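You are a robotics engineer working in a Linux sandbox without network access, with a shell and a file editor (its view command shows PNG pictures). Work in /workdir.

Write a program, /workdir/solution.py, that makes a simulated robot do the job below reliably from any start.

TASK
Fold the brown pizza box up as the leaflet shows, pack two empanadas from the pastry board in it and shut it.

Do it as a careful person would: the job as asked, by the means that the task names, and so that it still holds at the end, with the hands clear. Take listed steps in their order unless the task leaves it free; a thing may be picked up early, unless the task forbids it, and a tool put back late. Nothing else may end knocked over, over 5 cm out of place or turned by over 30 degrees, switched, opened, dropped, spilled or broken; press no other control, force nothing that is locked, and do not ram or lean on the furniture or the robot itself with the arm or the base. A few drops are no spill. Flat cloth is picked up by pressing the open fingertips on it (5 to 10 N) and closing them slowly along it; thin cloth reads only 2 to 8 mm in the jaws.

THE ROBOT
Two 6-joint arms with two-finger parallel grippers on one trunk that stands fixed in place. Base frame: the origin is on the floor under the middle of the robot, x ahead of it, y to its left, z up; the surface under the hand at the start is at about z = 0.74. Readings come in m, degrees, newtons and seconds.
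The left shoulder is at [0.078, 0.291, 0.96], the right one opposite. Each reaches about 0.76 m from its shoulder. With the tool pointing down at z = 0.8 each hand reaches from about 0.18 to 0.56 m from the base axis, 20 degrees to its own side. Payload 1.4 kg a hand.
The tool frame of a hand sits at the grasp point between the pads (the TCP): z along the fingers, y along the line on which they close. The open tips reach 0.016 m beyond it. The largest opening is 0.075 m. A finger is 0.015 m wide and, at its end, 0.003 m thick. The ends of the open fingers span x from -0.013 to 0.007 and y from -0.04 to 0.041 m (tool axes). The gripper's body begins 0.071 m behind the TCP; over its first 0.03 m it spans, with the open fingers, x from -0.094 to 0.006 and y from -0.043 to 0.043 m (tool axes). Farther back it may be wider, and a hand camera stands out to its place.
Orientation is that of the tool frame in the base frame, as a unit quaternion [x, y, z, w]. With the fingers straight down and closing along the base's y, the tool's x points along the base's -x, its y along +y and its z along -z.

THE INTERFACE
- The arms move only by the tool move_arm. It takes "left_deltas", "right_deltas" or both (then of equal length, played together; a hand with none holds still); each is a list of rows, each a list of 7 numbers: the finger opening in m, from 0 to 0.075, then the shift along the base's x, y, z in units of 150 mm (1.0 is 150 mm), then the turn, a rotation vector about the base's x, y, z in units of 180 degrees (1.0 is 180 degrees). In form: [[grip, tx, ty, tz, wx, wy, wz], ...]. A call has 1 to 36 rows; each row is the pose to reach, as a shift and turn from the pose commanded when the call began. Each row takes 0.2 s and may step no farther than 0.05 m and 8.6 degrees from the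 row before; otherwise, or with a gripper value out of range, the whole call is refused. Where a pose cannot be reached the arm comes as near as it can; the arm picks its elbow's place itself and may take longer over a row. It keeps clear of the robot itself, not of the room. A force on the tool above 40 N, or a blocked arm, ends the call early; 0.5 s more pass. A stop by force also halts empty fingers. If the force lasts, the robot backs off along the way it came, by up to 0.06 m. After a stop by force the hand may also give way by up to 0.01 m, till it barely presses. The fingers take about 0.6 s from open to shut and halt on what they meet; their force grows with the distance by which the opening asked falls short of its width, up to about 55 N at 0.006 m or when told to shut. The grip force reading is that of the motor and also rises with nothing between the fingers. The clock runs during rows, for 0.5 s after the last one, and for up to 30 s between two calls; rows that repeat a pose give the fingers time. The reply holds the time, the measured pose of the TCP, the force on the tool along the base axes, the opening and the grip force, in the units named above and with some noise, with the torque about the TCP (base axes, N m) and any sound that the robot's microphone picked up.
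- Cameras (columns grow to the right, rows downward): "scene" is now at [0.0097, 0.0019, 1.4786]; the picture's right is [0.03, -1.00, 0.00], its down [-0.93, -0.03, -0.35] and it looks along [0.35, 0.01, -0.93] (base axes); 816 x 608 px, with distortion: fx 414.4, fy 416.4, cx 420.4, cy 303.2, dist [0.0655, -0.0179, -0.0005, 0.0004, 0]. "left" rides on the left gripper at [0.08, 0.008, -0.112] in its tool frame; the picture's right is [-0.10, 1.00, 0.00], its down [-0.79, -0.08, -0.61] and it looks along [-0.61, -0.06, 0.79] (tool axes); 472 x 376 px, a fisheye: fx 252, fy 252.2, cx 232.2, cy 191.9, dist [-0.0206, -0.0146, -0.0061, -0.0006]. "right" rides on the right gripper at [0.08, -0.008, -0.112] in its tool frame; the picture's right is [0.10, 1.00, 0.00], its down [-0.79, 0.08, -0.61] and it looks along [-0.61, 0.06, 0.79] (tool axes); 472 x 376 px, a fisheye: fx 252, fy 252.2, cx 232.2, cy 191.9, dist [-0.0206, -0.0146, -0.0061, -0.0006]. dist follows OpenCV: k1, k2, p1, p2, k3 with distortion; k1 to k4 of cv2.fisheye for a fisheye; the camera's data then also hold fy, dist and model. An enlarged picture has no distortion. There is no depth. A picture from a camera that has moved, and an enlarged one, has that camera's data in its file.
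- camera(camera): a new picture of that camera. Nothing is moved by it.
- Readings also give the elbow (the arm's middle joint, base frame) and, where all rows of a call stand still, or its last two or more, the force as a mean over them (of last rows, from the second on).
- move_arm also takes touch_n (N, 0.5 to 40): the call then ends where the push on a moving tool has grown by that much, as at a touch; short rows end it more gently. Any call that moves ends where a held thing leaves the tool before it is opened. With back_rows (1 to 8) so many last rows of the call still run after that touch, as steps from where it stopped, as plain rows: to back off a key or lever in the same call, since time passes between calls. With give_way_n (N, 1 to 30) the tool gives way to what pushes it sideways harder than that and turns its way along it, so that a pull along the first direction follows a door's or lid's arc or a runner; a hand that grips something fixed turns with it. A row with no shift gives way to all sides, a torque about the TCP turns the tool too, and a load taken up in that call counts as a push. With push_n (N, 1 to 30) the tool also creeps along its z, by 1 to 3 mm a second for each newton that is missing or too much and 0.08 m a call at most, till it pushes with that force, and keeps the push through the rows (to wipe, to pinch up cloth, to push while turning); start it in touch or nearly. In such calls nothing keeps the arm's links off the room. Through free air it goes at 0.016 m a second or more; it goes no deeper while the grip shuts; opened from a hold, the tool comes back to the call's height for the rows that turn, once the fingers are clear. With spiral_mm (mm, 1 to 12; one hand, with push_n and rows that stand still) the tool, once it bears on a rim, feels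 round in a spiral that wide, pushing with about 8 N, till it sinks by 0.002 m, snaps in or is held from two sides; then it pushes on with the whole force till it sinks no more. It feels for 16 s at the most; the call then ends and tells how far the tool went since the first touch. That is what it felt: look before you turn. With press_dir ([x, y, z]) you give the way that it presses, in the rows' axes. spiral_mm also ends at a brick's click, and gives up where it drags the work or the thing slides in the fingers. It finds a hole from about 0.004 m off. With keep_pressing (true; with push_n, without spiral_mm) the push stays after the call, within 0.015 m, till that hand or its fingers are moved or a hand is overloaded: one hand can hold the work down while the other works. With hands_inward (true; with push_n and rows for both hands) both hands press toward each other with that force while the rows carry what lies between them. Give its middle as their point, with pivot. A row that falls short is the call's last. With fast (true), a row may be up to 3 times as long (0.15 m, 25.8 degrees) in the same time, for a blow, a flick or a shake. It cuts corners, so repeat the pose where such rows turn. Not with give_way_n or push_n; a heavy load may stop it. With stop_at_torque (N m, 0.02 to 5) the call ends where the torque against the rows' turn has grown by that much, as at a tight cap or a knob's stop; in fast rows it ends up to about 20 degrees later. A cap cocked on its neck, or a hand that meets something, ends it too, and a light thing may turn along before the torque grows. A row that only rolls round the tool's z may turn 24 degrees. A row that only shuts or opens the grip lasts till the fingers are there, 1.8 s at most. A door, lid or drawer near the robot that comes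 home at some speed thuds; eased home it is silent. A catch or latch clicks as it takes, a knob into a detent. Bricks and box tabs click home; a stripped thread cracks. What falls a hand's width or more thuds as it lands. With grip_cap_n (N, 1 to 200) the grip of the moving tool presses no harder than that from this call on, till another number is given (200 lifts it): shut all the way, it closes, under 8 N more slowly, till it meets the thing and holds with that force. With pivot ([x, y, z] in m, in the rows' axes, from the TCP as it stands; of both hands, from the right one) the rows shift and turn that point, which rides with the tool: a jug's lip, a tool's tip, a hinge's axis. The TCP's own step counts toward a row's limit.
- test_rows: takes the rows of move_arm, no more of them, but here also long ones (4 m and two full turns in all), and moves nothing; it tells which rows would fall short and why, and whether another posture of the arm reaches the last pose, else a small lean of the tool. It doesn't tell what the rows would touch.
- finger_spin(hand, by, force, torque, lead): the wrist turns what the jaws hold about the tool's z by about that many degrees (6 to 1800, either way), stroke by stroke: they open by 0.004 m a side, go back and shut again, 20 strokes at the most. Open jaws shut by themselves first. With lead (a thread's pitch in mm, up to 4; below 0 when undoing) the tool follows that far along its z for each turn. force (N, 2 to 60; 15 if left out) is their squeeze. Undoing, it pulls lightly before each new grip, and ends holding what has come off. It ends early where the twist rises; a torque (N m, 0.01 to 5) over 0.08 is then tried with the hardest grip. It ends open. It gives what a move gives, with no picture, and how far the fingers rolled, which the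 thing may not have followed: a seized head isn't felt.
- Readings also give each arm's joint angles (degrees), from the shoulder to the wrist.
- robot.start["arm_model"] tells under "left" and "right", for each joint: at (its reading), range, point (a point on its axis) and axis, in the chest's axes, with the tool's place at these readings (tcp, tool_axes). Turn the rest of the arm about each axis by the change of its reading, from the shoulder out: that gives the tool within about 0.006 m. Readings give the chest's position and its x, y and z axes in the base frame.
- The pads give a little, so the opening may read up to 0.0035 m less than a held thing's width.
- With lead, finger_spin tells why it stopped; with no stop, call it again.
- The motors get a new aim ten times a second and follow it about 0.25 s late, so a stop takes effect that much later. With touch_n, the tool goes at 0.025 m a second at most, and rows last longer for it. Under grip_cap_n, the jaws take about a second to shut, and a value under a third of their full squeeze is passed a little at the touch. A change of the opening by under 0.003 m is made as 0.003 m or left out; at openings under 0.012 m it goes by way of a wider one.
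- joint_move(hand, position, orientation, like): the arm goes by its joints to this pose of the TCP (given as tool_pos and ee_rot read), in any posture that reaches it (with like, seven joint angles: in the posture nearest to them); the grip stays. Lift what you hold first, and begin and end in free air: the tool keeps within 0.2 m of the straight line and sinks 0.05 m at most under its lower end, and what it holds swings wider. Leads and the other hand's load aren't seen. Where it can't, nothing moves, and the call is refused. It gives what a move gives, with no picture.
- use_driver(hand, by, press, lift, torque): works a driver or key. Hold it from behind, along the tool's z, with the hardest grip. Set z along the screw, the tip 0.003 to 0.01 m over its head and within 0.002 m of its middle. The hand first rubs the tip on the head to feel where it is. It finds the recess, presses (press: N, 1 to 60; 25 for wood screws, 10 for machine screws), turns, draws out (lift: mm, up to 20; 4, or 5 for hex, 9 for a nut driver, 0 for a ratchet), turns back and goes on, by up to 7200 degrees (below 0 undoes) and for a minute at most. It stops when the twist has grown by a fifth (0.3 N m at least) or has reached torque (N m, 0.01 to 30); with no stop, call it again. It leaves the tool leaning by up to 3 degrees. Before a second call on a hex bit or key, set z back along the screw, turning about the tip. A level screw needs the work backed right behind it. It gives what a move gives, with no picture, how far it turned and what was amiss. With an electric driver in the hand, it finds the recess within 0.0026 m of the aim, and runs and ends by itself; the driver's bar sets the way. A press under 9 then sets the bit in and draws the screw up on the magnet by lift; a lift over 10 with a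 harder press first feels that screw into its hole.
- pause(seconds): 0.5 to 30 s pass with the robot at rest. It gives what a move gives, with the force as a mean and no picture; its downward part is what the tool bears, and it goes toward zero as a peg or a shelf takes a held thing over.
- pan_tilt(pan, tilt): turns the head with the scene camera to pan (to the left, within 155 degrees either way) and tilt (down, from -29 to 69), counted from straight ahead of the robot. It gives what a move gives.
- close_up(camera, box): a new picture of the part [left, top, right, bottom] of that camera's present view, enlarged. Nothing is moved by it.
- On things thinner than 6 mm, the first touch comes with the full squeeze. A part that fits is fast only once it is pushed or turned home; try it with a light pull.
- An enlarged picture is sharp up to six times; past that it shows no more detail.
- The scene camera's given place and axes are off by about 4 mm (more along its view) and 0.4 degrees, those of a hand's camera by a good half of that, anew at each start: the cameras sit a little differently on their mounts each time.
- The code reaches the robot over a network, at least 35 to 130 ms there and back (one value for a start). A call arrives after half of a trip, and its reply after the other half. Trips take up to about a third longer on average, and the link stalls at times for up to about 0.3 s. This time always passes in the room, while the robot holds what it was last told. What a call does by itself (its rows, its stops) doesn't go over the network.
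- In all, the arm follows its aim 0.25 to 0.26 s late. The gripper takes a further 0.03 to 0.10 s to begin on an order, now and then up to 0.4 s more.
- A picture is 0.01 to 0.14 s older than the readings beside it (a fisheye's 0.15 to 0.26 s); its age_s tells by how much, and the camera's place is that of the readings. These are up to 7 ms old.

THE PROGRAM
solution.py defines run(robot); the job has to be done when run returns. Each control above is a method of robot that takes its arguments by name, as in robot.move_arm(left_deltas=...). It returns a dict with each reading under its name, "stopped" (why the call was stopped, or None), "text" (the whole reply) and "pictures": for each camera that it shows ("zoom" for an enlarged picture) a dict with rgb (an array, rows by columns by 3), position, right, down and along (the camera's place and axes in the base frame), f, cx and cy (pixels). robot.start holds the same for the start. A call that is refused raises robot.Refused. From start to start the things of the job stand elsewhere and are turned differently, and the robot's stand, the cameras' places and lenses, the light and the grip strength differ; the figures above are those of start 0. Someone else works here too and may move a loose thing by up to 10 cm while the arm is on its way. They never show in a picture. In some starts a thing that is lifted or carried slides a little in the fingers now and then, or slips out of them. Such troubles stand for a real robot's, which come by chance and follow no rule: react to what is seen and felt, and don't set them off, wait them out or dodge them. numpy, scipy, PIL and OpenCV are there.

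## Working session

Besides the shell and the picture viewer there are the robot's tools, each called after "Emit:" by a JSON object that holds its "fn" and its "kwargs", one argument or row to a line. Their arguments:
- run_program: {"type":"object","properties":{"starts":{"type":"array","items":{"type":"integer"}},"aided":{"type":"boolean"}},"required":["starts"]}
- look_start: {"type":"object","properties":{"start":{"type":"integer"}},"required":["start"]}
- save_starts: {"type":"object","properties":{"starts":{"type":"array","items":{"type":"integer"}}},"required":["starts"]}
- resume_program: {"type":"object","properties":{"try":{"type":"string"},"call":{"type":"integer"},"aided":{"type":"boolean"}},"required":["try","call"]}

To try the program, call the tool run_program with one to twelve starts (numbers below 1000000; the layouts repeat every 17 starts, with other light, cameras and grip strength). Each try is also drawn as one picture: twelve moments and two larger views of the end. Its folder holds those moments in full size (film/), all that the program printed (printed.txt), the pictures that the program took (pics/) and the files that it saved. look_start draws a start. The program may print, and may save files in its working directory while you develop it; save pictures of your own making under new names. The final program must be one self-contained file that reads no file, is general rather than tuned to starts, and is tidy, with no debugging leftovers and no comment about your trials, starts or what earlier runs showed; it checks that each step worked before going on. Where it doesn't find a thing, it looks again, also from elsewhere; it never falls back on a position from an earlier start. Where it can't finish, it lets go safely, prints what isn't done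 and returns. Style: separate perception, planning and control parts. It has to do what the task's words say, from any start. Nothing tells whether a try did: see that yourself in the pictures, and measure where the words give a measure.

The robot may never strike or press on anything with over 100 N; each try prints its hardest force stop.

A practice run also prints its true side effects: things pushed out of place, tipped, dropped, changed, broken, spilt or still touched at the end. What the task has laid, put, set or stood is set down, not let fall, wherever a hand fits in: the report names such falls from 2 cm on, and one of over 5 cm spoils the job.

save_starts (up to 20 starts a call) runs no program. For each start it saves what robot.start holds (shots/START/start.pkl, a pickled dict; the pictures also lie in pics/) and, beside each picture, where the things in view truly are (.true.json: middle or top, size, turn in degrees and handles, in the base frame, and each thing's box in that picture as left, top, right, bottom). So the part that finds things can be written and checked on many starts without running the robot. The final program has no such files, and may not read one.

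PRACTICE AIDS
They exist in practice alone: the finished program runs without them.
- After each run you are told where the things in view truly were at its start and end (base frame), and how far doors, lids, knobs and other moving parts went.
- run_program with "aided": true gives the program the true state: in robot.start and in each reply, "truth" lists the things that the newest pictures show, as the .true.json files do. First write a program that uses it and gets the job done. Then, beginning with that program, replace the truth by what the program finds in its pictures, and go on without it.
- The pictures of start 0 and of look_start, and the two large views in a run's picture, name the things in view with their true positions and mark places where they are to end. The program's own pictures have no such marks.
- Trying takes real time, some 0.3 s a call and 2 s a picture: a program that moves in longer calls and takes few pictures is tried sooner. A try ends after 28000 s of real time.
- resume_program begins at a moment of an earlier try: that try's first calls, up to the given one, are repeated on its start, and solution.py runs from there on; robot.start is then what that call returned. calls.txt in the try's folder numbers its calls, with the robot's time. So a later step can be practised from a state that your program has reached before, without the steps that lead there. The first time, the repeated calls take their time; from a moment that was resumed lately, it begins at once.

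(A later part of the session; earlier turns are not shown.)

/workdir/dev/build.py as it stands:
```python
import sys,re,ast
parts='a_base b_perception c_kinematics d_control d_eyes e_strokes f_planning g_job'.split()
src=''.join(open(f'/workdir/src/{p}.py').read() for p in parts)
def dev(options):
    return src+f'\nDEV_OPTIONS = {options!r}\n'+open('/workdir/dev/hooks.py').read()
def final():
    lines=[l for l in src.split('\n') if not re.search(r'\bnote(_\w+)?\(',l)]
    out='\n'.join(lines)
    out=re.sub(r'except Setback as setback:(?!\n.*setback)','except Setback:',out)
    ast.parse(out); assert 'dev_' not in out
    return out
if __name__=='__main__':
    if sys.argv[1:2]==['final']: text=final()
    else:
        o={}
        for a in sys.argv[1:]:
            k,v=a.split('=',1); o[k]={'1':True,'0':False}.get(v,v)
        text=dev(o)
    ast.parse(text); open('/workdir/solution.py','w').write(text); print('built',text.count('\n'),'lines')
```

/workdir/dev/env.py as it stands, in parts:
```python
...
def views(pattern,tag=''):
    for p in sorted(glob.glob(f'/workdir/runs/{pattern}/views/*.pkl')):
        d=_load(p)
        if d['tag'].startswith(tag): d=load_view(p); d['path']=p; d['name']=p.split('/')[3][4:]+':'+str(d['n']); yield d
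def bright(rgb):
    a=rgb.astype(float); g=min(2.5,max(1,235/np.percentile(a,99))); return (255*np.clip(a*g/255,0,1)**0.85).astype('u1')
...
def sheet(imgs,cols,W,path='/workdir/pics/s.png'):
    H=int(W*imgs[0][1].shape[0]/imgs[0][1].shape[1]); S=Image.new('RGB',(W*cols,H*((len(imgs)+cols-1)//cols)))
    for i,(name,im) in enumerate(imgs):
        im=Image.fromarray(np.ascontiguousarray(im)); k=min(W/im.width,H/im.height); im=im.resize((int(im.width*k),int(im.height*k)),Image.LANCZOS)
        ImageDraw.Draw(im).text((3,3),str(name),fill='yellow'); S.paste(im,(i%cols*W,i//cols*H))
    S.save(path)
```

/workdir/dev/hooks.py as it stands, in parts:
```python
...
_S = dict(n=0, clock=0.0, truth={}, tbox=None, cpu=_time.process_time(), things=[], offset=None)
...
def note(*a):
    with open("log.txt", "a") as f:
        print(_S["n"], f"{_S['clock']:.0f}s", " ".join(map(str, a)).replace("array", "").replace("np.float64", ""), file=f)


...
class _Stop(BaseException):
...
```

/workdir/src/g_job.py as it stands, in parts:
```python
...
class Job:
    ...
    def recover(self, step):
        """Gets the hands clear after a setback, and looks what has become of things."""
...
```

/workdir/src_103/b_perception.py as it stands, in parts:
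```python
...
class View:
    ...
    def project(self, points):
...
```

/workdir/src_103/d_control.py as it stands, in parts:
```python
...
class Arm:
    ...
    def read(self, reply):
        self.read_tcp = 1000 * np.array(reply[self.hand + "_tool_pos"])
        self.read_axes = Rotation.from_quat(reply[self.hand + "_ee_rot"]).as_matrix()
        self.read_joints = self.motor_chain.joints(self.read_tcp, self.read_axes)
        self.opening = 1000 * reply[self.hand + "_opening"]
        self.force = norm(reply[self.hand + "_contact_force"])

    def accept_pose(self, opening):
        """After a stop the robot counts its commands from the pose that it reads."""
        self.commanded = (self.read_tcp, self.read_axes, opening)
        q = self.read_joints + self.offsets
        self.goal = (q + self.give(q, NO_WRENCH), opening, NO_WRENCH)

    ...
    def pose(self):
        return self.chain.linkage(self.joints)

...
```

```bash
cd /workdir; awk '$1>=858 && $1<=955' runs/105_start132/log.txt | cut -c1-250; sed -n '/^class Carrying/,/^class LidPush/p' src/e_strokes.py
```

```text
859 1074s    Place r tip [30.6  4.6  4. ] goal [32  5  6] F [0 0 0] R4 o56  |400,80,-8
861 1076s    Place r tip [30.5  3.9 69. ] goal [32  5 68] F [0 0 0] R4 o56  |400,80,-8
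866 1083s LOOK [401.9  88.3  -7.8]  err[1.9 8.3 0.2]
867 1083s empanadas [(([ 462. , -138.5]), (754.0), 280), (([431.6,  83.4]), (743.0), 258)] TRUE [(([430.,  77., 758.]), 83), (([ 456., -146.,  769.]), 107)]
867 1083s STEP pack two empanadas box [401.9  88.3  -7.8] BW=34 FBE=88 FFE=88 FS=90 FW=94 FL=52 W=90 IW=96 NBE=88 NFE=88 NS=90 NW=94 WT=94 TRUE BW=34 FBE=88 FFE=90 FS=89 FW=93 FL=39 W=89 IW=94 NBE=86 NFE=90 NS=89 NW=91 WT=85 |400,80,-8
867 1083s strokes (Fetch(right, 280, [  4.2 -23.6]),)
870 1088s empanadas [(([ 456. , -138.5]), (754.0), 286)] TRUE [(([430.,  77., 758.]), 83), (([ 456., -146.,  769.]), 107)]
870 1088s strokes (Fetch(right, 286, [  6.6 -23.1]),)
872 1090s    Fetch r tip [  88.1 -215.7   56.2] goal [  84 -217   53] F [0 0 0] R3 o75  |400,80,-8
876 1093s    Fetch r tip [  84.6 -216.1   17.6] goal [  84 -217   17] F [0 0 0] R3 o75  |400,80,-8
882 1100s    Fetch r tip [  83.1 -216.6   14.5] goal [  84 -217   17] F [0 0 0] R4 o44  |400,80,-8
884 1102s STOP stopped in row 6 (right hand): the held thing left the tool; the commanded pose is now the measured one
884 1102s    Fetch r tip [  82.6 -218.1   66.3] goal [  83 -218   66] F [0 0 0] R1 o24  |400,80,-8
884 1102s SETBACK pack two empanadas the empanada slipped
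888 1109s PIN right [0.2 0.7 1.1]
889 1110s PIN left [ 0.  -0.1  0. ]
891 1111s LOOK [402.2  88.6  -7.8]  err[2.2 8.6 0.2]
892 1111s empanadas [(([ 453.5, -140. ]), (754.0), 282), (([431.6,  86.9]), (743.0), 260)] TRUE [(([430.,  77., 758.]), 83), (([ 448., -148.,  769.]), 108)]
892 1111s STEP pack two empanadas box [402.2  88.6  -7.8] BW=34 FBE=88 FFE=88 FS=90 FW=94 FL=52 W=90 IW=96 NBE=88 NFE=88 NS=90 NW=94 WT=94 TRUE BW=34 FBE=88 FFE=90 FS=89 FW=93 FL=39 W=89 IW=94 NBE=86 NFE=90 NS=89 NW=91 WT=85 |400,80,-8
892 1111s strokes (Fetch(right, 282, [  6.7 -31.3]),)
895 1117s empanadas [(([ 447.5, -140. ]), (754.0), 290)] TRUE [(([430.,  77., 758.]), 83), (([ 448., -148.,  769.]), 108)]
895 1117s strokes (Fetch(right, 290, [ 10.9 -30.1]),)
897 1118s    Fetch r tip [  72.6 -223.2   49.4] goal [  76 -220   53] F [0 0 0] R8 o75  |400,80,-8
905 1123s    Fetch r tip [  74.7 -219.7   15.3] goal [  76 -220   17] F [0 0 0] R4 o75  |400,80,-8
909 1129s    Fetch r tip [  76.  -219.6   17.4] goal [  76 -220   17] F [0 0 0] R4 o36  |400,80,-8
911 1132s    Fetch r tip [  77.5 -218.9   82.1] goal [  76 -220   82] F [0 0 0] R3 o75  |400,80,-8
911 1132s SETBACK pack two empanadas the empanada is not well in the fingers
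914 1137s LOOK [402.   88.6  -7.9]  err[2.  8.6 0.1]
915 1137s empanadas [(([ 451.5, -137. ]), (754.0), 292), (([432.1,  93. ]), (743.0), 274)] TRUE [(([430.,  77., 758.]), 83), (([ 449., -148.,  769.]), 108)]
915 1137s STEP pack two empanadas box [402.   88.6  -7.9] BW=34 FBE=88 FFE=88 FS=90 FW=94 FL=52 W=90 IW=96 NBE=88 NFE=88 NS=90 NW=94 WT=94 TRUE BW=34 FBE=88 FFE=90 FS=89 FW=93 FL=39 W=89 IW=94 NBE=86 NFE=90 NS=89 NW=91 WT=85 |400,80,-8
915 1137s strokes (Fetch(right, 292, [  9.  -22.3]),)
918 1143s empanadas [(([ 448.5, -136. ]), (754.0), 290)] TRUE [(([430.,  77., 758.]), 83), (([ 449., -148.,  769.]), 108)]
918 1143s strokes (Fetch(right, 290, [  4.8 -13.2]),)
920 1145s    Fetch r tip [  76.3 -215.6   54.5] goal [  77 -216   53] F [0 0 0] R4 o75  |400,80,-8
924 1147s    Fetch r tip [  76.7 -216.3   16.4] goal [  77 -216   17] F [0 0 0] R3 o75  |400,80,-8
926 1152s    Fetch r tip [  77.4 -217.1   15.6] goal [  77 -216   17] F [0 0 0] R4 o39  |400,80,-8
928 1155s    Fetch r tip [  77.4 -217.1   80.6] goal [  77 -216   82] F [0 0 0] R4 o75  |400,80,-8
928 1155s SETBACK pack two empanadas the empanada is not well in the fingers
931 1160s LOOK [402.   88.6  -7.9]  err[2.  8.6 0.1]
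932 1160s empanadas [(([ 453. , -136.5]), (754.0), 292), (([431.6,  87.5]), (743.0), 260)] TRUE [(([430.,  77., 758.]), 83), (([ 450., -148.,  769.]), 108)]
932 1160s STEP pack two empanadas box [402.   88.6  -7.9] BW=34 FBE=88 FFE=88 FS=90 FW=94 FL=52 W=90 IW=96 NBE=88 NFE=88 NS=90 NW=94 WT=94 TRUE BW=34 FBE=88 FFE=90 FS=89 FW=93 FL=39 W=89 IW=94 NBE=86 NFE=90 NS=89 NW=91 WT=85 |400,80,-8
932 1160s strokes (Fetch(right, 292, [  9.  -22.3]),)
935 1166s empanadas [(([ 450.5, -140.5]), (754.0), 286)] TRUE [(([430.,  77., 758.]), 83), (([ 450., -148.,  769.]), 108)]
935 1166s strokes (Fetch(right, 286, [  3.9 -13.5]),)
937 1168s    Fetch r tip [  78.8 -220.9   51.2] goal [  80 -220   53] F [0 0 0] R3 o75  |400,80,-8
943 1172s    Fetch r tip [  80.2 -217.9   19.4] goal [  80 -220   17] F [0 0 0] R3 o75  |400,80,-8
949 1179s    Fetch r tip [  80.1 -218.1   17.4] goal [  80 -220   17] F [0 0 0] R6 o38  |400,80,-8
951 1182s    Fetch r tip [  78.5 -219.8   81.2] goal [  80 -220   82] F [0 0 0] R4 o75  |400,80,-8
951 1182s SETBACK pack two empanadas the empanada is not well in the fingers
954 1187s LOOK [402.   88.6  -7.9]  err[2.  8.6 0.1]
955 1187s empanadas [(([ 454.5, -136.5]), (754.0), 290), (([431.6,  87.5]), (743.0), 260)] TRUE [(([430.,  77., 758.]), 83), (([ 452., -147.,  769.]), 107)]
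955 1187s STEP pack two empanadas box [402.   88.6  -7.9] BW=34 FBE=88 FFE=88 FS=90 FW=94 FL=52 W=90 IW=96 NBE=88 NFE=88 NS=90 NW=94 WT=94 TRUE BW=34 FBE=88 FFE=90 FS=89 FW=93 FL=39 W=89 IW=94 NBE=86 NFE=90 NS=89 NW=91 WT=85 |400,80,-8
955 1187s strokes (Fetch(right, 470, [-8.2 22.6]),)
class Carrying(Stroke):
    """Holds an empanada by its long sides. The lean is toward the camera's side, and to the left of that."""

    CARRY = 62      # just over the walls, so that a slip is only a short fall

    def __init__(self, hand, box, camera, lean, cost, **details):
        super().__init__(hand, box, camera, turn(Z, camera)[:2, :2] @ lean, cost, **details)
        self.grasp = lean
        self.tips_up = 3 + 23 * abs(cos_sin(lean[1])[1])


class Place(Carrying):
    """Sets the empanada down along the box, at `spot`."""

    def over(self, up, opening, rows=0):
        return self.at((*self.spot, CARD + self.tips_up + up), opening, rows=rows)

    def hover(self):
        return self.over(self.CARRY - CARD, SHUT)

    def keys(self):
        return [self.over(self.CARRY, 56), self.over(0, 56)]

    def run(self, bot):
        if not self.go(bot, self.over(5, SHUT), speed=80):
            raise Setback("the empanada slipped")
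        bot.settle(self.hand)
        self.go(bot, self.over(0, SHUT, 2), self.over(0, 56, 5))
        self.go(bot, self.over(self.CARRY, 56), speed=80, cap=NO_CAP)


class Fetch(Carrying):
    """Takes an empanada gently and carries it to where `place` begins; its bearing counts in the room."""

    at_food = True
    WAIST = 39      # fingers that are closer than this have slid up the empanada

    def around(self, up, opening, rows=0):
        axes = leaning(self.lean) @ turn(Z, self.camera - 180) @ DOWN
        return Aim(np.r_[self.empanada.middle, self.empanada.foot + self.tips_up + up] - axes @ TIP, axes, opening,
                   rows=rows)

    @property
    def wide(self):
        return 62 if self.box.holds(self.empanada.middle) else WIDEST

    def lifted(self):
        return self.around(self.box.origin[2] + self.CARRY - self.empanada.foot, SHUT)

    def keys(self):
        start, end = self.lifted(), self.place.hover()
        rotation = to_rotvec(end.axes @ start.axes.T)
        return [self.around(65, self.wide), self.around(0, self.wide),
                *(Aim(start.tcp + t * (end.tcp - start.tcp), from_rotvec(t * rotation) @ start.axes, 44)
                  for t in (0, 0.2, 0.4, 0.6, 0.8)), *self.place.keys()]

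    def holds(self, bot, least=28):
        arm = bot.arms[self.hand]
        return arm.aim.opening == SHUT and least < arm.opening < 62

    def run(self, bot):
        self.go(bot, self.around(36, self.wide))
        bot.settle(self.hand)
        self.go(bot, self.around(0, self.wide), speed=80)
        bot.settle(self.hand, 2)
        self.go(bot, self.around(0, SHUT, 12), cap=3)
        if not self.holds(bot, self.WAIST):
            self.let_go(bot)
            raise Setback("the empanada is not well in the fingers")
        for aim, speed, least in ((self.lifted(), 80, self.WAIST), (self.place.hover(), 120, 28)):
            if not (self.go(bot, aim, speed=speed, cap=4) and self.holds(bot, least)):
                raise Setback("the empanada slipped")

    def put_back(self, bot):
        if self.go(bot, self.lifted(), self.around(1, SHUT), speed=100):
            self.let_go(bot)

    def let_go(self, bot):
        self.go(bot, self.around(0, self.wide, 4), self.around(65, self.wide))


class Rake(Fetch):
    """Draws an empanada that lies too far off by `way` toward the camera's side, with two fingers behind it."""

    place = None

    def behind(self, drawn, up):
        aim = self.around(up, 36)
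        return replace(aim, tcp=aim.tcp + (drawn - 46) * np.r_[cos_sin(self.camera), 0])

    def keys(self):
        return [self.behind(0, 65), self.behind(0, 2), self.behind(self.way + 20, 2), self.behind(self.way, 4),
                self.behind(self.way, 65)]

    def run(self, bot):
        self.go(bot, self.behind(0, 20))
        bot.settle(self.hand, 2)
        self.go(bot, *self.keys()[1:], speed=50)


class LidPush(Stroke):
```

```bash
cd /workdir; cat > /tmp/t2.py <<'EOF'
exec(open('/workdir/dev/env.py').read())
ims=[]
for d in views('105_start132','pick'):
    v=d['view']; e=d['watch']; c=v.project(np.r_[e.middle,e.foot+10]).astype(int); img=bright(v.rgb)[max(0,c[1]-75):c[1]+75,max(0,c[0]-100):c[0]+100]; ims.append((d['n'],img))
ims.sort(key=lambda t:t[0]); sheet(ims,4,380)
EOF
python3 /tmp/t2.py; for f in runs/10[135]*/log.txt; do echo -n "$(echo $f | cut -d/ -f2): "; grep -E "Fetch r tip" $f | grep -vE "o75|o62" | sed -E 's/.*tip \[.* ([0-9.]+) *\] goal.* R([0-9]+) o([0-9]+).*/z\1:o\3/' | tr '\n' ' '; echo; done
```

```text
101_start100: z50.4:o74 z18.1:o74 z17.4:o44 z61.5:o44 z63.9:o44 z32.5:o30 z85.5:o74 z36.7:o0 z89.5:o74 z18.:o44 z66.6:o44 z63.:o44 
101_start102: z15.6:o43 z60.1:o42 z56.5:o42 z15.3:o44 z63.3:o44 z58.9:o44 
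101_start86: 
101_start88: z55.:o74 z17.:o74 z16.6:o44 z63.9:o26 z15.:o44 z62.2:o44 z60.8:o44 z16.3:o45 z64.6:o45 z58.6:o45 
101_start89: z15.9:o43 z65.:o43 z55.5:o43 z14.5:o44 z60.6:o40 z56.6:o40 
101_start90: z16.5:o45 z62.9:o44 z59.1:o44 z15.3:o44 z68.1:o40 z65.2:o40 
101_start92: z16.7:o44 z60.2:o44 z56.3:o44 z16.9:o45 z61.8:o45 z63.4:o45 
101_start94: z19.3:o45 z61.4:o32 z14.4:o45 z61.8:o45 z59.5:o45 z14.:o44 z63.8:o44 z61.2:o44 
101_start95: z16.2:o44 z63.2:o43 z61.:o43 z16.3:o44 z61.3:o15 z17.1:o44 z63.7:o39 z19.5:o39 z16.3:o41 z62.5:o41 z61.5:o41 
101_start97: z17.2:o45 z57.7:o41 z53.7:o41 z16.5:o45 z65.6:o41 z61.6:o41 
101_start98: z16.1:o45 z60.4:o45 z60.4:o45 z14.3:o44 z58.3:o44 z58.9:o44 
101_start99: 
103_start103: z15.7:o45 z58.:o45 z54.9:o45 z16.1:o44 z61.6:o44 z59.6:o44 
103_start104: z16.5:o44 z63.5:o44 z60.9:o44 z15.6:o45 z65.6:o45 z59.7:o45 
103_start105: z15.2:o44 z61.3:o44 z58.5:o44 z15.3:o44 z64.2:o44 z60.1:o44 
103_start106: z14.9:o45 z63.9:o45 z59.4:o45 z15.9:o43 z65.9:o43 z64.8:o43 
103_start107: z19.1:o44 z61.:o44 z60.1:o44 z16.9:o44 z61.5:o44 z63.9:o44 
103_start108: z16.4:o44 z58.2:o44 z54.4:o44 z17.7:o44 z62.3:o44 z59.7:o44 
103_start109: z15.3:o45 z62.7:o45 z59.5:o45 z14.9:o45 z61.:o45 z59.9:o45 
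103_start110: z14.8:o44 z57.2:o44 z56.:o44 z55.4:o74 z17.1:o74 z23.1:o44 z62.8:o44 z63.2:o44 
103_start112: z16.2:o44 z65.:o44 z53.5:o44 z17.:o45 z64.4:o45 z57.5:o45 
103_start114: z15.6:o45 z58.2:o40 z56.1:o40 z16.2:o41 z63.:o41 z60.5:o41 
103_start116: z15.3:o44 z59.2:o44 z57.1:o44 z19.6:o44 z62.7:o44 z63.8:o14 z16.6:o41 z61.4:o41 z66.1:o41 
103_start118: 
105_start119: 
105_start123: z16.8:o43 z63.8:o43 z57.2:o43 z16.5:o45 z64.6:o45 z58.8:o45 
105_start125: z53.9:o74 z17.3:o74 z15.8:o43 z59.6:o43 z58.7:o43 z57.1:o74 z18.:o74 z19.:o43 z61.:o43 z57.8:o43 
105_start126: z15.7:o44 z60.1:o44 z58.7:o44 z13.8:o44 z66.3:o44 z59.6:o44 
105_start128: z16.3:o43 z62.3:o43 z62.4:o43 z17.1:o44 z63.8:o44 z61.1:o44 
105_start129: z15.9:o45 z64.6:o42 z60.4:o42 z16.:o45 z61.2:o41 z60.5:o41 
105_start130: z16.:o45 z61.6:o45 z57.4:o45 z16.7:o44 z62.1:o44 z58.3:o44 
105_start131: z17.3:o45 z63.4:o45 z59.8:o45 z17.5:o44 z63.4:o44 z61.4:o44 
105_start132: z15.:o45 z61.5:o41 z55.:o41 z14.5:o44 z66.3:o24 z17.4:o36 z15.6:o39 z17.4:o38 z15.2:o39 z14.5:o38 z17.1:o39 z82.4:o74 z18.2:o39 z18.1:o39 
105_start133: z52.6:o74 z17.3:o74 z18.3:o44 z62.6:o44 z59.9:o44 z19.5:o45 z64.5:o45 z61.8:o45 
105_start134: z11.4:o44 z60.1:o44 z62.7:o44 z16.:o44 z63.2:o44 z65.2:o44 
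105_start135: z16.8:o45 z62.8:o41 z56.5:o41 z16.2:o45 z65.:o38 z19.9:o38 z14.3:o41 z63.:o41 z63.8:o41 
```

View /workdir/pics/s.png

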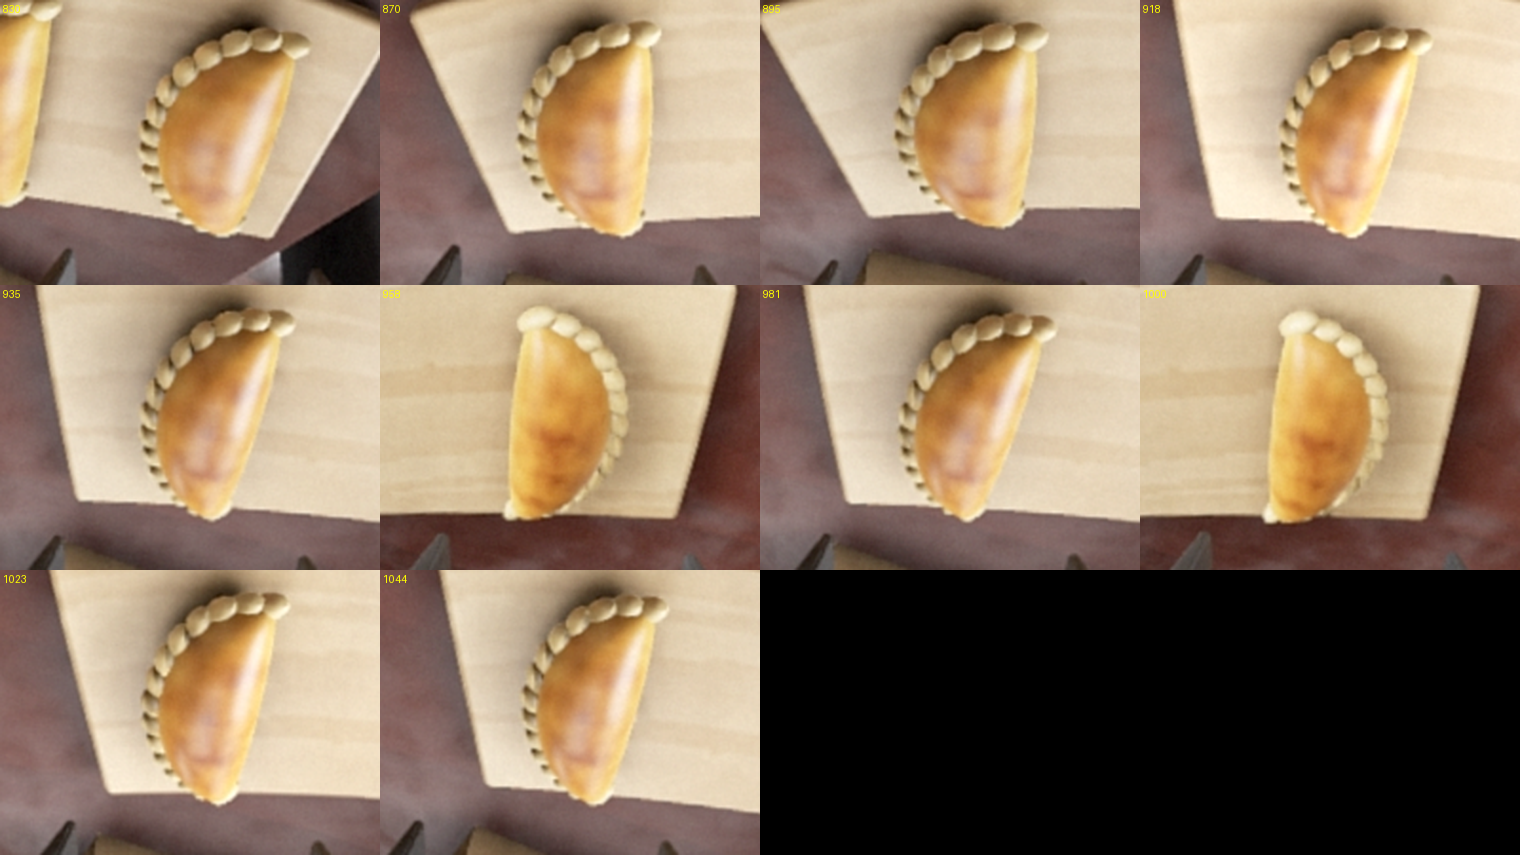

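```bash
cd /workdir; grep -E " V |TEXT" runs/106_start119/log.txt | cut -c1-330 | head; cat > /tmp/do1.py <<'EOF'
arm=job.bot.arms['right']; _S['n']=447
note(_S['robot'].start['text'])
arm.accept_pose(0); job.bot.astray.add('right')
note('pose',arm.pose.tcp,np.degrees(arm.read_joints))
job.steps[0].chosen=(); job.recover(job.steps[0]); raise _Stop()
EOF
python3 dev/build.py truth=0 resume=/workdir/runs/105_start119/ck_442.pkl verbose=2 steps=0 "do=$(cat /tmp/do1.py)"
```

```text
443 658s V test_rows right 33 from [ 265.5 -425.5  990.5] to [291.1  68.4 810.2] read [ 264.  -424.5  982.4] None [-29.    7.5  83.5  95.7   3.1  25.6] F 4.409081537009721
444 666s V move_arm right 33 from [ 265.5 -425.5  990.5] to [291.1  68.4 810.2] read [298.1  68.8 820.2] [57.5, 25.1, 0.0, 118.0, 12.2, 76.5, -103.2] [ 57.5  25.1 104.3  25.8  13.5 103.2] F 2.7367864366808017
446 666s TEXT right hand would fall short: row 11 (row 11: the arm would meet the robot's body; short by 0.02 m and 4.0 degrees; another posture of the arm reaches the last pose)
446 666s V test_rows right 11 from [291.1  68.4 810.2] to [216. -57. 661.] read [298.1  68.8 820.2] None [ 57.5  25.1 104.3  25.8  13.5 103.2] F 2.7367864366808017
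447 666s V test_rows right 33 from [291.1  68.4 810.2] to [ 262.2 -431.5  990.9] read [298.1  68.8 820.2] None [ 57.5  25.1 104.3  25.8  13.5 103.2] F 2.7367864366808017
448 674s V move_arm right 33 from [291.1  68.4 810.2] to [ 262.2 -431.5  990.9] read [ 263.1 -427.4  981. ] [-28.9, 7.3, 0.0, 97.8, 81.3, 88.1, -25.8] [-28.8   7.4  83.9  95.2   1.9  25.7] F 4.2391036788453285
built 3023 lines
```

Emit:
{"fn": "resume_program", "kwargs": {
  "try": "105_start119",
  "call": 447,
  "aided": true
}}

```text
start 119: the program ran to its end; ended at 683 s after 11 calls; force stops 0; side effects: strainer sieve tipped; strainer sieve was pushed out of place; empanada board was pushed out of place; picture: runs/107_start119/film.png
truly, at the start (base frame, m): brown pizza box middle [0.261, 0.141, 0.741], turned -39.0 degrees; empanada middle [0.296, -0.126, 0.769], turned -121.0 degrees; brown pizza box inside top [0.262, 0.142, 0.743], turned -39.0 degrees; empanada middle [0.372, -0.18, 0.769], turned -133.0 degrees; brown pizza box right side middle [0.342, 0.076, 0.741], turned to 0.0 degrees (shut 90.0, open 0.0); pastry board middle [0.334, -0.153, 0.747], turned -126.0 degrees; brown pizza box back wall middle [0.323, 0.217, 0.741], turned to -0.0 degrees (shut 90.0, open 0.0); brown pizza box right back ear middle [0.403, 0.152, 0.741], turned to 0.0 degrees (shut 90.0, open 0.0); brown pizza box front wall middle [0.2, 0.064, 0.741], turned to -0.0 degrees (shut 90.0, open 0.0); brown pizza box left side middle [0.181, 0.205, 0.741], turned to 0.0 degrees (shut 90.0, open 0.0); brown pizza box right front ear middle [0.279, -0.002, 0.741], turned to -0.0 degrees (shut 90.0, open 0.0); brown pizza box left back ear middle [0.242, 0.281, 0.741],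 turned to 0.0 degrees (shut 90.0, open 0.0); brown pizza box wall top middle [0.184, 0.045, 0.741], turned to 0.0 degrees (shut 90.0, open 0.0); brown pizza box lid middle [0.381, 0.29, 0.741], turned to 0.0 degrees (shut 90.0, open 0.0); brown pizza box right lid wing middle [0.456, 0.233, 0.741], turned to 0.0 degrees (shut 90.0, open 0.0); brown pizza box inner wall middle [0.169, 0.026, 0.741], turned to 0.0 degrees (shut 90.0, open 0.0)
truly, at the end (base frame, m): brown pizza box middle [0.299, 0.173, 0.742], turned 25.0 degrees; empanada middle [0.355, -0.269, 0.769], turned -142.0 degrees; brown pizza box inside top [0.299, 0.174, 0.743], turned 25.0 degrees; empanada middle [0.421, -0.238, 0.769], turned -103.0 degrees; new sieve middle [0.27, -0.45, 0.757], turned -39.0 degrees; ring nut middle [0.21, -0.44, 0.75], turned 180.0 degrees; brown pizza box lid flap middle [0.18, 0.426, 0.742], turned to 0.3 degrees (shut 90.0, open 0.0); brown pizza box right lid wing middle [0.301, 0.388, 0.742], turned to 0.1 degrees (shut 90.0, open 0.0); brown pizza box lid middle [0.217, 0.346, 0.741], turned to 0.0 degrees (shut 90.0, open 0.0); rusty sieve middle [0.42, -0.33, 0.786], turned -90.0 degrees; brown pizza box right back ear middle [0.324, 0.266, 0.767], turned to 88.4 degrees (shut 90.0, open 0.0); brown pizza box left lid wing middle [0.132, 0.308, 0.742], turned to 0.1 degrees (shut 90.0, open 0.0); brown pizza box back wall middle [0.257, 0.262, 0.742], turned to 0.0 degrees (shut 90.0, open 0.0); brown pizza box left back ear middle [0.213, 0.213, 0.766], turned to 89.8 degrees (shut 90.0, open 0.0); brown pizza box right side middle [0.377, 0.21, 0.763], turned to 78.3 degrees (shut 90.0, open 0.0); pastry board middle [0.365, -0.196, 0.747], turned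 -129.0 degrees
truly, parts that move: brown pizza box right side turns from 90 (shut) to 0 (open) degrees: 0 at the start, 0 to 78.3 on the way, 78.3 at the end; brown pizza box back wall turns from 90 (shut) to 0 (open) degrees: -0 at the start, -0.1 to -0 on the way, 0 at the end; brown pizza box right back ear turns from 90 (shut) to 0 (open) degrees: 0 at the start, 0 to 88.6 on the way, 88.4 at the end; brown pizza box front wall turns from 90 (shut) to 0 (open) degrees: -0 at the start, -0.2 to -0 on the way, -0.2 at the end; brown pizza box left side turns from 90 (shut) to 0 (open) degrees: 0 at the start, 0 to 81 on the way, 81 at the end; brown pizza box right front ear turns from 90 (shut) to 0 (open) degrees: -0 at the start, -6.7 to -0 on the way, -6.7 at the end; brown pizza box left back ear turns from 90 (shut) to 0 (open) degrees: 0 at the start, 0 to 89.9 on the way, 89.8 at the end; brown pizza box wall top turns from 90 (shut) to 0 (open) degrees: 0 at the start, 0 to 0.5 on the way, 0.5 at the end
```

```bash
cd /workdir; grep -n "TRUNK" -A2 src/c_kinematics.py | head -8; grep -h "robot's body" runs/09[5-9]*/log.txt runs/10[0-5]*/log.txt | grep SETBACK | cut -c1-200 | head -30;  cat runs/09[5-9]*/log.txt runs/10[0-5]*/log.txt | grep -o "Hold([^)]*)" | sort | uniq -c | sort -rn | head -40
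```

```text
99:TRUNK = ((165, 790, 860), (115, 0, 955), (70, 0, 1500))     # its shelf, chest and mast: front, bottom and top
100-
101-
--
134:        front, bottom, top = np.array(TRUNK).T[:, :, None]
135-        beside = np.maximum(np.maximum(bottom - z, z - top), 0)
136-        gaps = np.where(beside > 0, np.hypot(np.maximum(x - front, 0), beside), x - front).min(0)
902 1208s SETBACK pack two empanadas right hand would fall short: row 1, 2 (row 1: the arm would meet the robot's body; short by 0.006 m and 1.0 degrees; no clear posture reaches the last pose from he
918 1222s SETBACK pack two empanadas right hand would fall short: row 2, 3, 4, 5 (row 2: the arm would meet the robot's body; short by 0.009 m and 0.0 degrees; no clear posture reaches the last pose f
948 1258s SETBACK pack two empanadas right hand would fall short: row 1, 2, 3, 4, 5 (row 1: the arm would meet the robot's body; short by 0.012 m and 0.0 degrees; no clear posture reaches the last pos
960 1272s SETBACK pack two empanadas right hand would fall short: row 1, 2, 3, 4, 5 (row 1: the arm would meet the robot's body; short by 0.012 m and 0.0 degrees; no clear posture reaches the last pos
972 1286s SETBACK pack two empanadas right hand would fall short: row 1, 2, 3, 4, 5 (row 1: the arm would meet the robot's body; short by 0.012 m and 0.0 degrees; no clear posture reaches the last pos
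990 1303s SETBACK pack two empanadas right hand would fall short: row 1, 2, 3, 4, 5 (row 1: the arm would meet the robot's body; short by 0.012 m and 0.0 degrees; no clear posture reaches the last pos
58 85s SETBACK calibrate an arm left hand would fall short: row 8, 9 (row 8: the arm would meet the robot's body; short by 0.006 m and 2.0 degrees; no clear posture reaches the last pose from here; it
88 108s SETBACK calibrate an arm left hand would fall short: row 8, 9 (row 8: the arm would meet the robot's body; short by 0.005 m and 2.0 degrees; no clear posture reaches the last pose from here; i
118 131s SETBACK calibrate an arm left hand would fall short: row 8, 9 (row 8: the arm would meet the robot's body; short by 0.006 m and 2.0 degrees; no clear posture reaches the last pose from here; 
142 150s SETBACK calibrate an arm left hand would fall short: row 8, 9 (row 8: the arm would meet the robot's body; short by 0.006 m and 2.0 degrees; no clear posture reaches the last pose from here; 
315 517s SETBACK raise the near side right hand would fall short: row 1, 2, 3 (row 1: the arm would meet the robot's body; short by 0.004 m and 0.0 degrees; another posture of the arm reaches the last
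275 356s SETBACK raise the near side right hand would fall short: row 3 (row 3: the arm would meet the robot's body; short by 0.007 m and 1.0 degrees; another posture of the arm reaches the last pose)
705 912s SETBACK bend the lid's near wing up left hand would fall short: row 2, 3 (row 2: the arm would meet the robot's body; short by 0.006 m and 2.0 degrees; another posture of the arm reaches the 
422 617s SETBACK fold the far front ear in right hand would fall short: row 9, 10 (row 9: the arm would meet the robot's body; short by 0.025 m and 5.0 degrees; another posture of the arm reaches the 
430 634s SETBACK fold the far front ear in right hand would fall short: row 10, 11 (row 10: the arm would meet the robot's body; short by 0.004 m and 1.0 degrees; another posture of the arm reaches th
438 650s SETBACK fold the far front ear in right hand would fall short: row 8, 9, 10 (row 8: the arm would meet the robot's body; short by 0.006 m and 1.0 degrees; another posture of the arm reaches t
630 820s SETBACK bend the lid's near wing up left hand would fall short: row 3 (row 3: the arm would meet the robot's body; short by 0.004 m and 0.0 degrees; another posture of the arm reaches the las
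249 320s SETBACK raise the near side right hand would fall short: row 2, 3 (row 2: the arm would meet the robot's body; short by 0.006 m and 1.0 degrees; another posture of the arm reaches the last po
    100 Hold(left, 135, [ 0. 10.])
     56 Hold(right, 230, [-20. -25.])
     50 Hold(right, 270, [-20. -25.])
     46 Hold(right, 180, [  0. -25.])
     45 Hold(right, 230, [  0. -25.])
     41 Hold(left, 135, [15. 25.])
     38 Hold(left, 135, [ 0. 25.])
     37 Hold(right, 320, [-20. -25.])
     26 Hold(right, 230, [  0. -10.])
     26 Hold(left, 180, [ 0. 10.])
     11 Hold(right, 180, [  0. -10.])
     11 Hold(left, 135, [15. 10.])
      9 Hold(right, 180, [-20. -10.])
      6 Hold(right, 270, [  0. -25.])
      5 Hold(right, 320, [-20. -10.])
      5 Hold(right, 230, [ 15. -25.])
      4 Hold(right, 270, [-20. -10.])
      4 Hold(right, 230, [-20. -10.])
      4 Hold(right, 215, [  0. -35.])
      3 Hold(right, 215, [-15. -35.])
      3 Hold(right, 120, [  0. -10.])
      2 Hold(right, 270, [  0. -10.])
      2 Hold(left, 240, [15. 25.])
      2 Hold(left, 135, [-20.  25.])
      1 Hold(left, 90, [15. 10.])
      1 Hold(left, 180, [ 0. 25.])
```

```bash
cd /workdir; head -30 runs/107_start119/log.txt | cut -c1-400; grep -E " V " runs/107_start119/log.txt | cut -c1-300; for r in 105_start128:630 105_start128:641 105_start135:249; do awk -v n=${r#*:} '$1>=n-9 && $1<=n' runs/${r%:*}/log.txt | cut -c1-200; echo; done
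```

```text
447 658s clock: 669.9
left_tool_pos: [0.2492, 0.464, 0.9822]
left_ee_rot: [0.002, 1.0, 0.018, 0.017]
left_contact_force: [5.6, 1.9, 2.0]
left_wrist_torque: [-0.01, -0.09, -0.05]
left_opening: 0.0
left_grip_force: 42.8
left_joint angles: [-34.7, 0.3, 0.0, 103.6, 73.4, 90.7, -35.0]
left_elbow: [0.0779, 0.312, 1.2241]
right_tool_pos: [0.3013, 0.0557, 0.7341]
right_ee_rot: [0.964, -0.15, -0.018, -0.221]
right_contact_force: [0.6, -1.4, 22.2]
right_wrist_torque: [0.3, -0.49, 0.16]
right_opening: 0.0
right_grip_force: 42.2
right_joint angles: [56.8, 38.7, 0.0, 121.2, -2.7, 77.9, -103.1]
right_elbow: [0.1611, -0.145, 1.1661]
right hand out of reach, approached as far as the arm can: row 11 (row 11: the arm would meet the robot's body; short by 0.015 m and 3.0 degrees)
right joints allow a turn about the tool's z of: [130.0, 0.0]
chest position: [-0.0004, -0.0001, 0.96]
chest axes: [[1.0, 0.0, 0.0003], [0.0, 1.0, 0.0001], [-0.0003, -0.0001, 1.0]]
head pan, tilt: [15.0, 62.0]
447 658s pose [295.3  75.9 748.2] [ 56.8  38.7 107.4  11.2  12.1 103.1]
448 658s TEXT right hand would fall short: row 4, 5, 6, 7, 8, 9 (row 4: the arm would meet the robot's body; short by 0.013 m and 0.0 degrees; no clear posture reaches the last pose from here; it does with the tool
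448 658s V test_rows right 9 from [301.3  55.7 734.1] to [305.1  60.5 833.6] read [301.3  55.7 734.1] None [ 56.8  38.7 107.4  11.2  12.1 103.1] F 22.252190903369492
448 658s right hand would fall short: row 4, 5, 6, 7, 8, 9 (row 4: the arm would meet the robot's body; short by 0.013 m and 0.0 degrees; no clear posture reaches the last pose from here; it does with the tool turned by [-5.0, 14.0, 3.0] degrees about the base axes)
449 658s TEXT right hand would fall short: row 1, 2, 3, 4, 5, 6, 7, 8, 9 (row 1: the arm would meet the robot's body; short by 0.013 m and 3.0 degrees; no clear posture reaches the last pose from here; it does with
449 658s V test_rows right 9 from [301.3  55.7 734.1] to [304.5  32.6 832.4] read [301.3  55.7 734.1] None [ 56.8  38.7 107.4  11.2  12.1 103.1] F 22.252190903369492
449 658s right hand would fall short: row 1, 2, 3, 4, 5, 6, 7, 8, 9 (row 1: the arm would meet the robot's body; short by 0.013 m and 3.0 degrees; no clear posture reaches the last pose from here; it does with the tool turned by [-5.0, 14.0, 3.0] degrees about the base axes)
450 658s V test_rows right 9 from [301.3  55.7 734.1] to [335.1  63.3 836.6] read [301.3  55.7 734.1] None [ 56.8  38.7 107.4  11.2  12.1 103.1] F 22.252190903369492
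448 658s V test_rows right 9 from [301.3  55.7 734.1] to [305.1  60.5 833.6] read [301.3  55.7 734.1] None [ 56.8  38.7 107.4  11.2  12.1 103.1] F 22.252190903369492
449 658s V test_rows right 9 from [301.3  55.7 734.1] to [304.5  32.6 832.4] read [301.3  55.7 734.1] None [ 56.8  38.7 107.4  11.2  12.1 103.1] F 22.252190903369492
450 658s V test_rows right 9 from [301.3  55.7 734.1] to [335.1  63.3 836.6] read [301.3  55.7 734.1] None [ 56.8  38.7 107.4  11.2  12.1 103.1] F 22.252190903369492
451 673s V move_arm right 9 from [301.3  55.7 734.1] to [335.1  63.3 836.6] read [255.2 -45.6 758.3] [52.5, 29.9, 0.0, 120.8, 32.7, 75.7, -105.6] [ 52.5  30.  107.1  46.5  14.3 105.7] F 5.240229002629561
452 673s V test_rows right 33 from [335.1  63.3 836.6] to [ 262.2 -431.5  990.9] read [255.2 -45.6 758.3] None [ 52.5  30.  107.1  46.5  14.3 105.7] F 5.240229002629561
453 680s V move_arm right 33 from [335.1  63.3 836.6] to [ 262.2 -431.5  990.9] read [ 190.3 -531.9  913.3] [-64.6, 26.7, 0.0, 92.5, 83.0, 71.9, -53.6] [-64.6  26.7  78.8  96.7  18.2  53.6] F 3.1400636936215163
454 681s V joint_move right 1 from [ 262.2 -431.5  990.9] to [ 262.2 -431.5  990.9] read [ 269.4 -431.6  992.9] [-29.8, 6.3, 0.0, 95.4, 81.8, 86.5, -27.5] [-29.7   6.3  81.7  95.6   3.4  27.4] F 4.72122865364515
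621 808s    Curl l tip [ 74.4 197.8  80.1] goal [ 75 200  78] F [0 0 0] R4 o34  |320,88,-15
624 813s LOOK [328.2  91.1 -15.5] FW:92/91 err[ 8.2  3.1 -0.5]
624 813s STEP bend the lid's near wing up box [328.2  91.1 -15.5] FBE=88 FFE=88 FS=90 FW=92 W=89 IW=111 NBE=88 NFE=88 NS=90 WT=79 TRUE FBE=89 FFE=90 FS=90 FW=91 W=89 IW=90 NBE=89 NFE=90 NS=90 WT=89 |3
625 813s LOOK [328.2  91.  -15.4]  err[ 8.2  3.  -0.4]
626 813s empanadas [(([508.5, -58. ]), (754.0), 142), (([ 447.5, -128.5]), (754.0), 128)] TRUE [(([500., -61., 769.]), 145), (([ 440., -132.,  769.]), 133)]
626 813s relocation (Tow(left, 90, [-0.5  0. ]),) [415. 150.  -5.] spare 1 serves 5 of 7
629 820s GLANCE LEFT [327.4  87.1 -15. ]  err[ 7.4 -0.9  0. ]
630 820s TEXT left hand would fall short: row 3 (row 3: the arm would meet the robot's body; short by 0.004 m and 0.0 degrees; another posture of the arm reaches the last pose)
630 820s SETBACK bend the lid's near wing up left hand would fall short: row 3 (row 3: the arm would meet the robot's body; short by 0.004 m and 0.0 degrees; another posture of the arm reaches the las

633 825s LOOK [328.2  91.  -15.4] NW:0/0 err[ 8.2  3.  -0.4]
634 825s empanadas [(([508.5, -58.5]), (754.0), 142), (([ 447.5, -128.5]), (754.0), 128)] TRUE [(([500., -61., 769.]), 145), (([ 440., -132.,  769.]), 133)]
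634 825s STEP bend the lid's near wing up box [328.2  91.  -15.4] FBE=88 FFE=88 FS=90 FW=92 W=89 IW=111 NBE=88 NFE=88 NS=90 NW=0 WT=79 TRUE FBE=89 FFE=90 FS=90 FW=91 W=89 IW=90 NBE=89 NFE=90 NS=90 WT=
635 825s LOOK [328.2  91.  -15.4]  err[ 8.2  3.  -0.4]
636 825s empanadas [(([508.5, -58. ]), (754.0), 142), (([ 447.5, -128.5]), (754.0), 128)] TRUE [(([500., -61., 769.]), 145), (([ 440., -132.,  769.]), 133)]
636 825s relocation (Tow(left, 90, [-0.5  0. ]),) [415. 150.  -5.] spare 1 serves 5 of 7
639 832s GLANCE LEFT [327.2  86.8 -14.7]  err[ 7.2 -1.2  0.3]
641 833s TEXT left hand out of reach, approached as far as the arm can: row 4 (row 4: the arm would meet the robot's body; short by 0.01 m and 0.0 degrees)
641 833s STOP None
641 833s SETBACK bend the lid's near wing up an arm did not follow

241 313s    Hold l tip [33.9 15.4  2.8] goal [35 15  3] F [  0   0 -22] R27 o0  |368,154,10
244 317s GLANCE RIGHT [364.8 162.8   9.2]  err[-3.2  8.8 -0.8]
246 319s    Sweep r tip [-137.8  -12.1   10.1] goal [-137  -10    9] F [0 0 0] R8 o0  |368,154,10
249 320s TEXT right hand would fall short: row 2, 3 (row 2: the arm would meet the robot's body; short by 0.006 m and 1.0 degrees; another posture of the arm reaches the last pose)
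249 320s SETBACK raise the near side right hand would fall short: row 2, 3 (row 2: the arm would meet the robot's body; short by 0.006 m and 1.0 degrees; another posture of the arm reaches the last po
```

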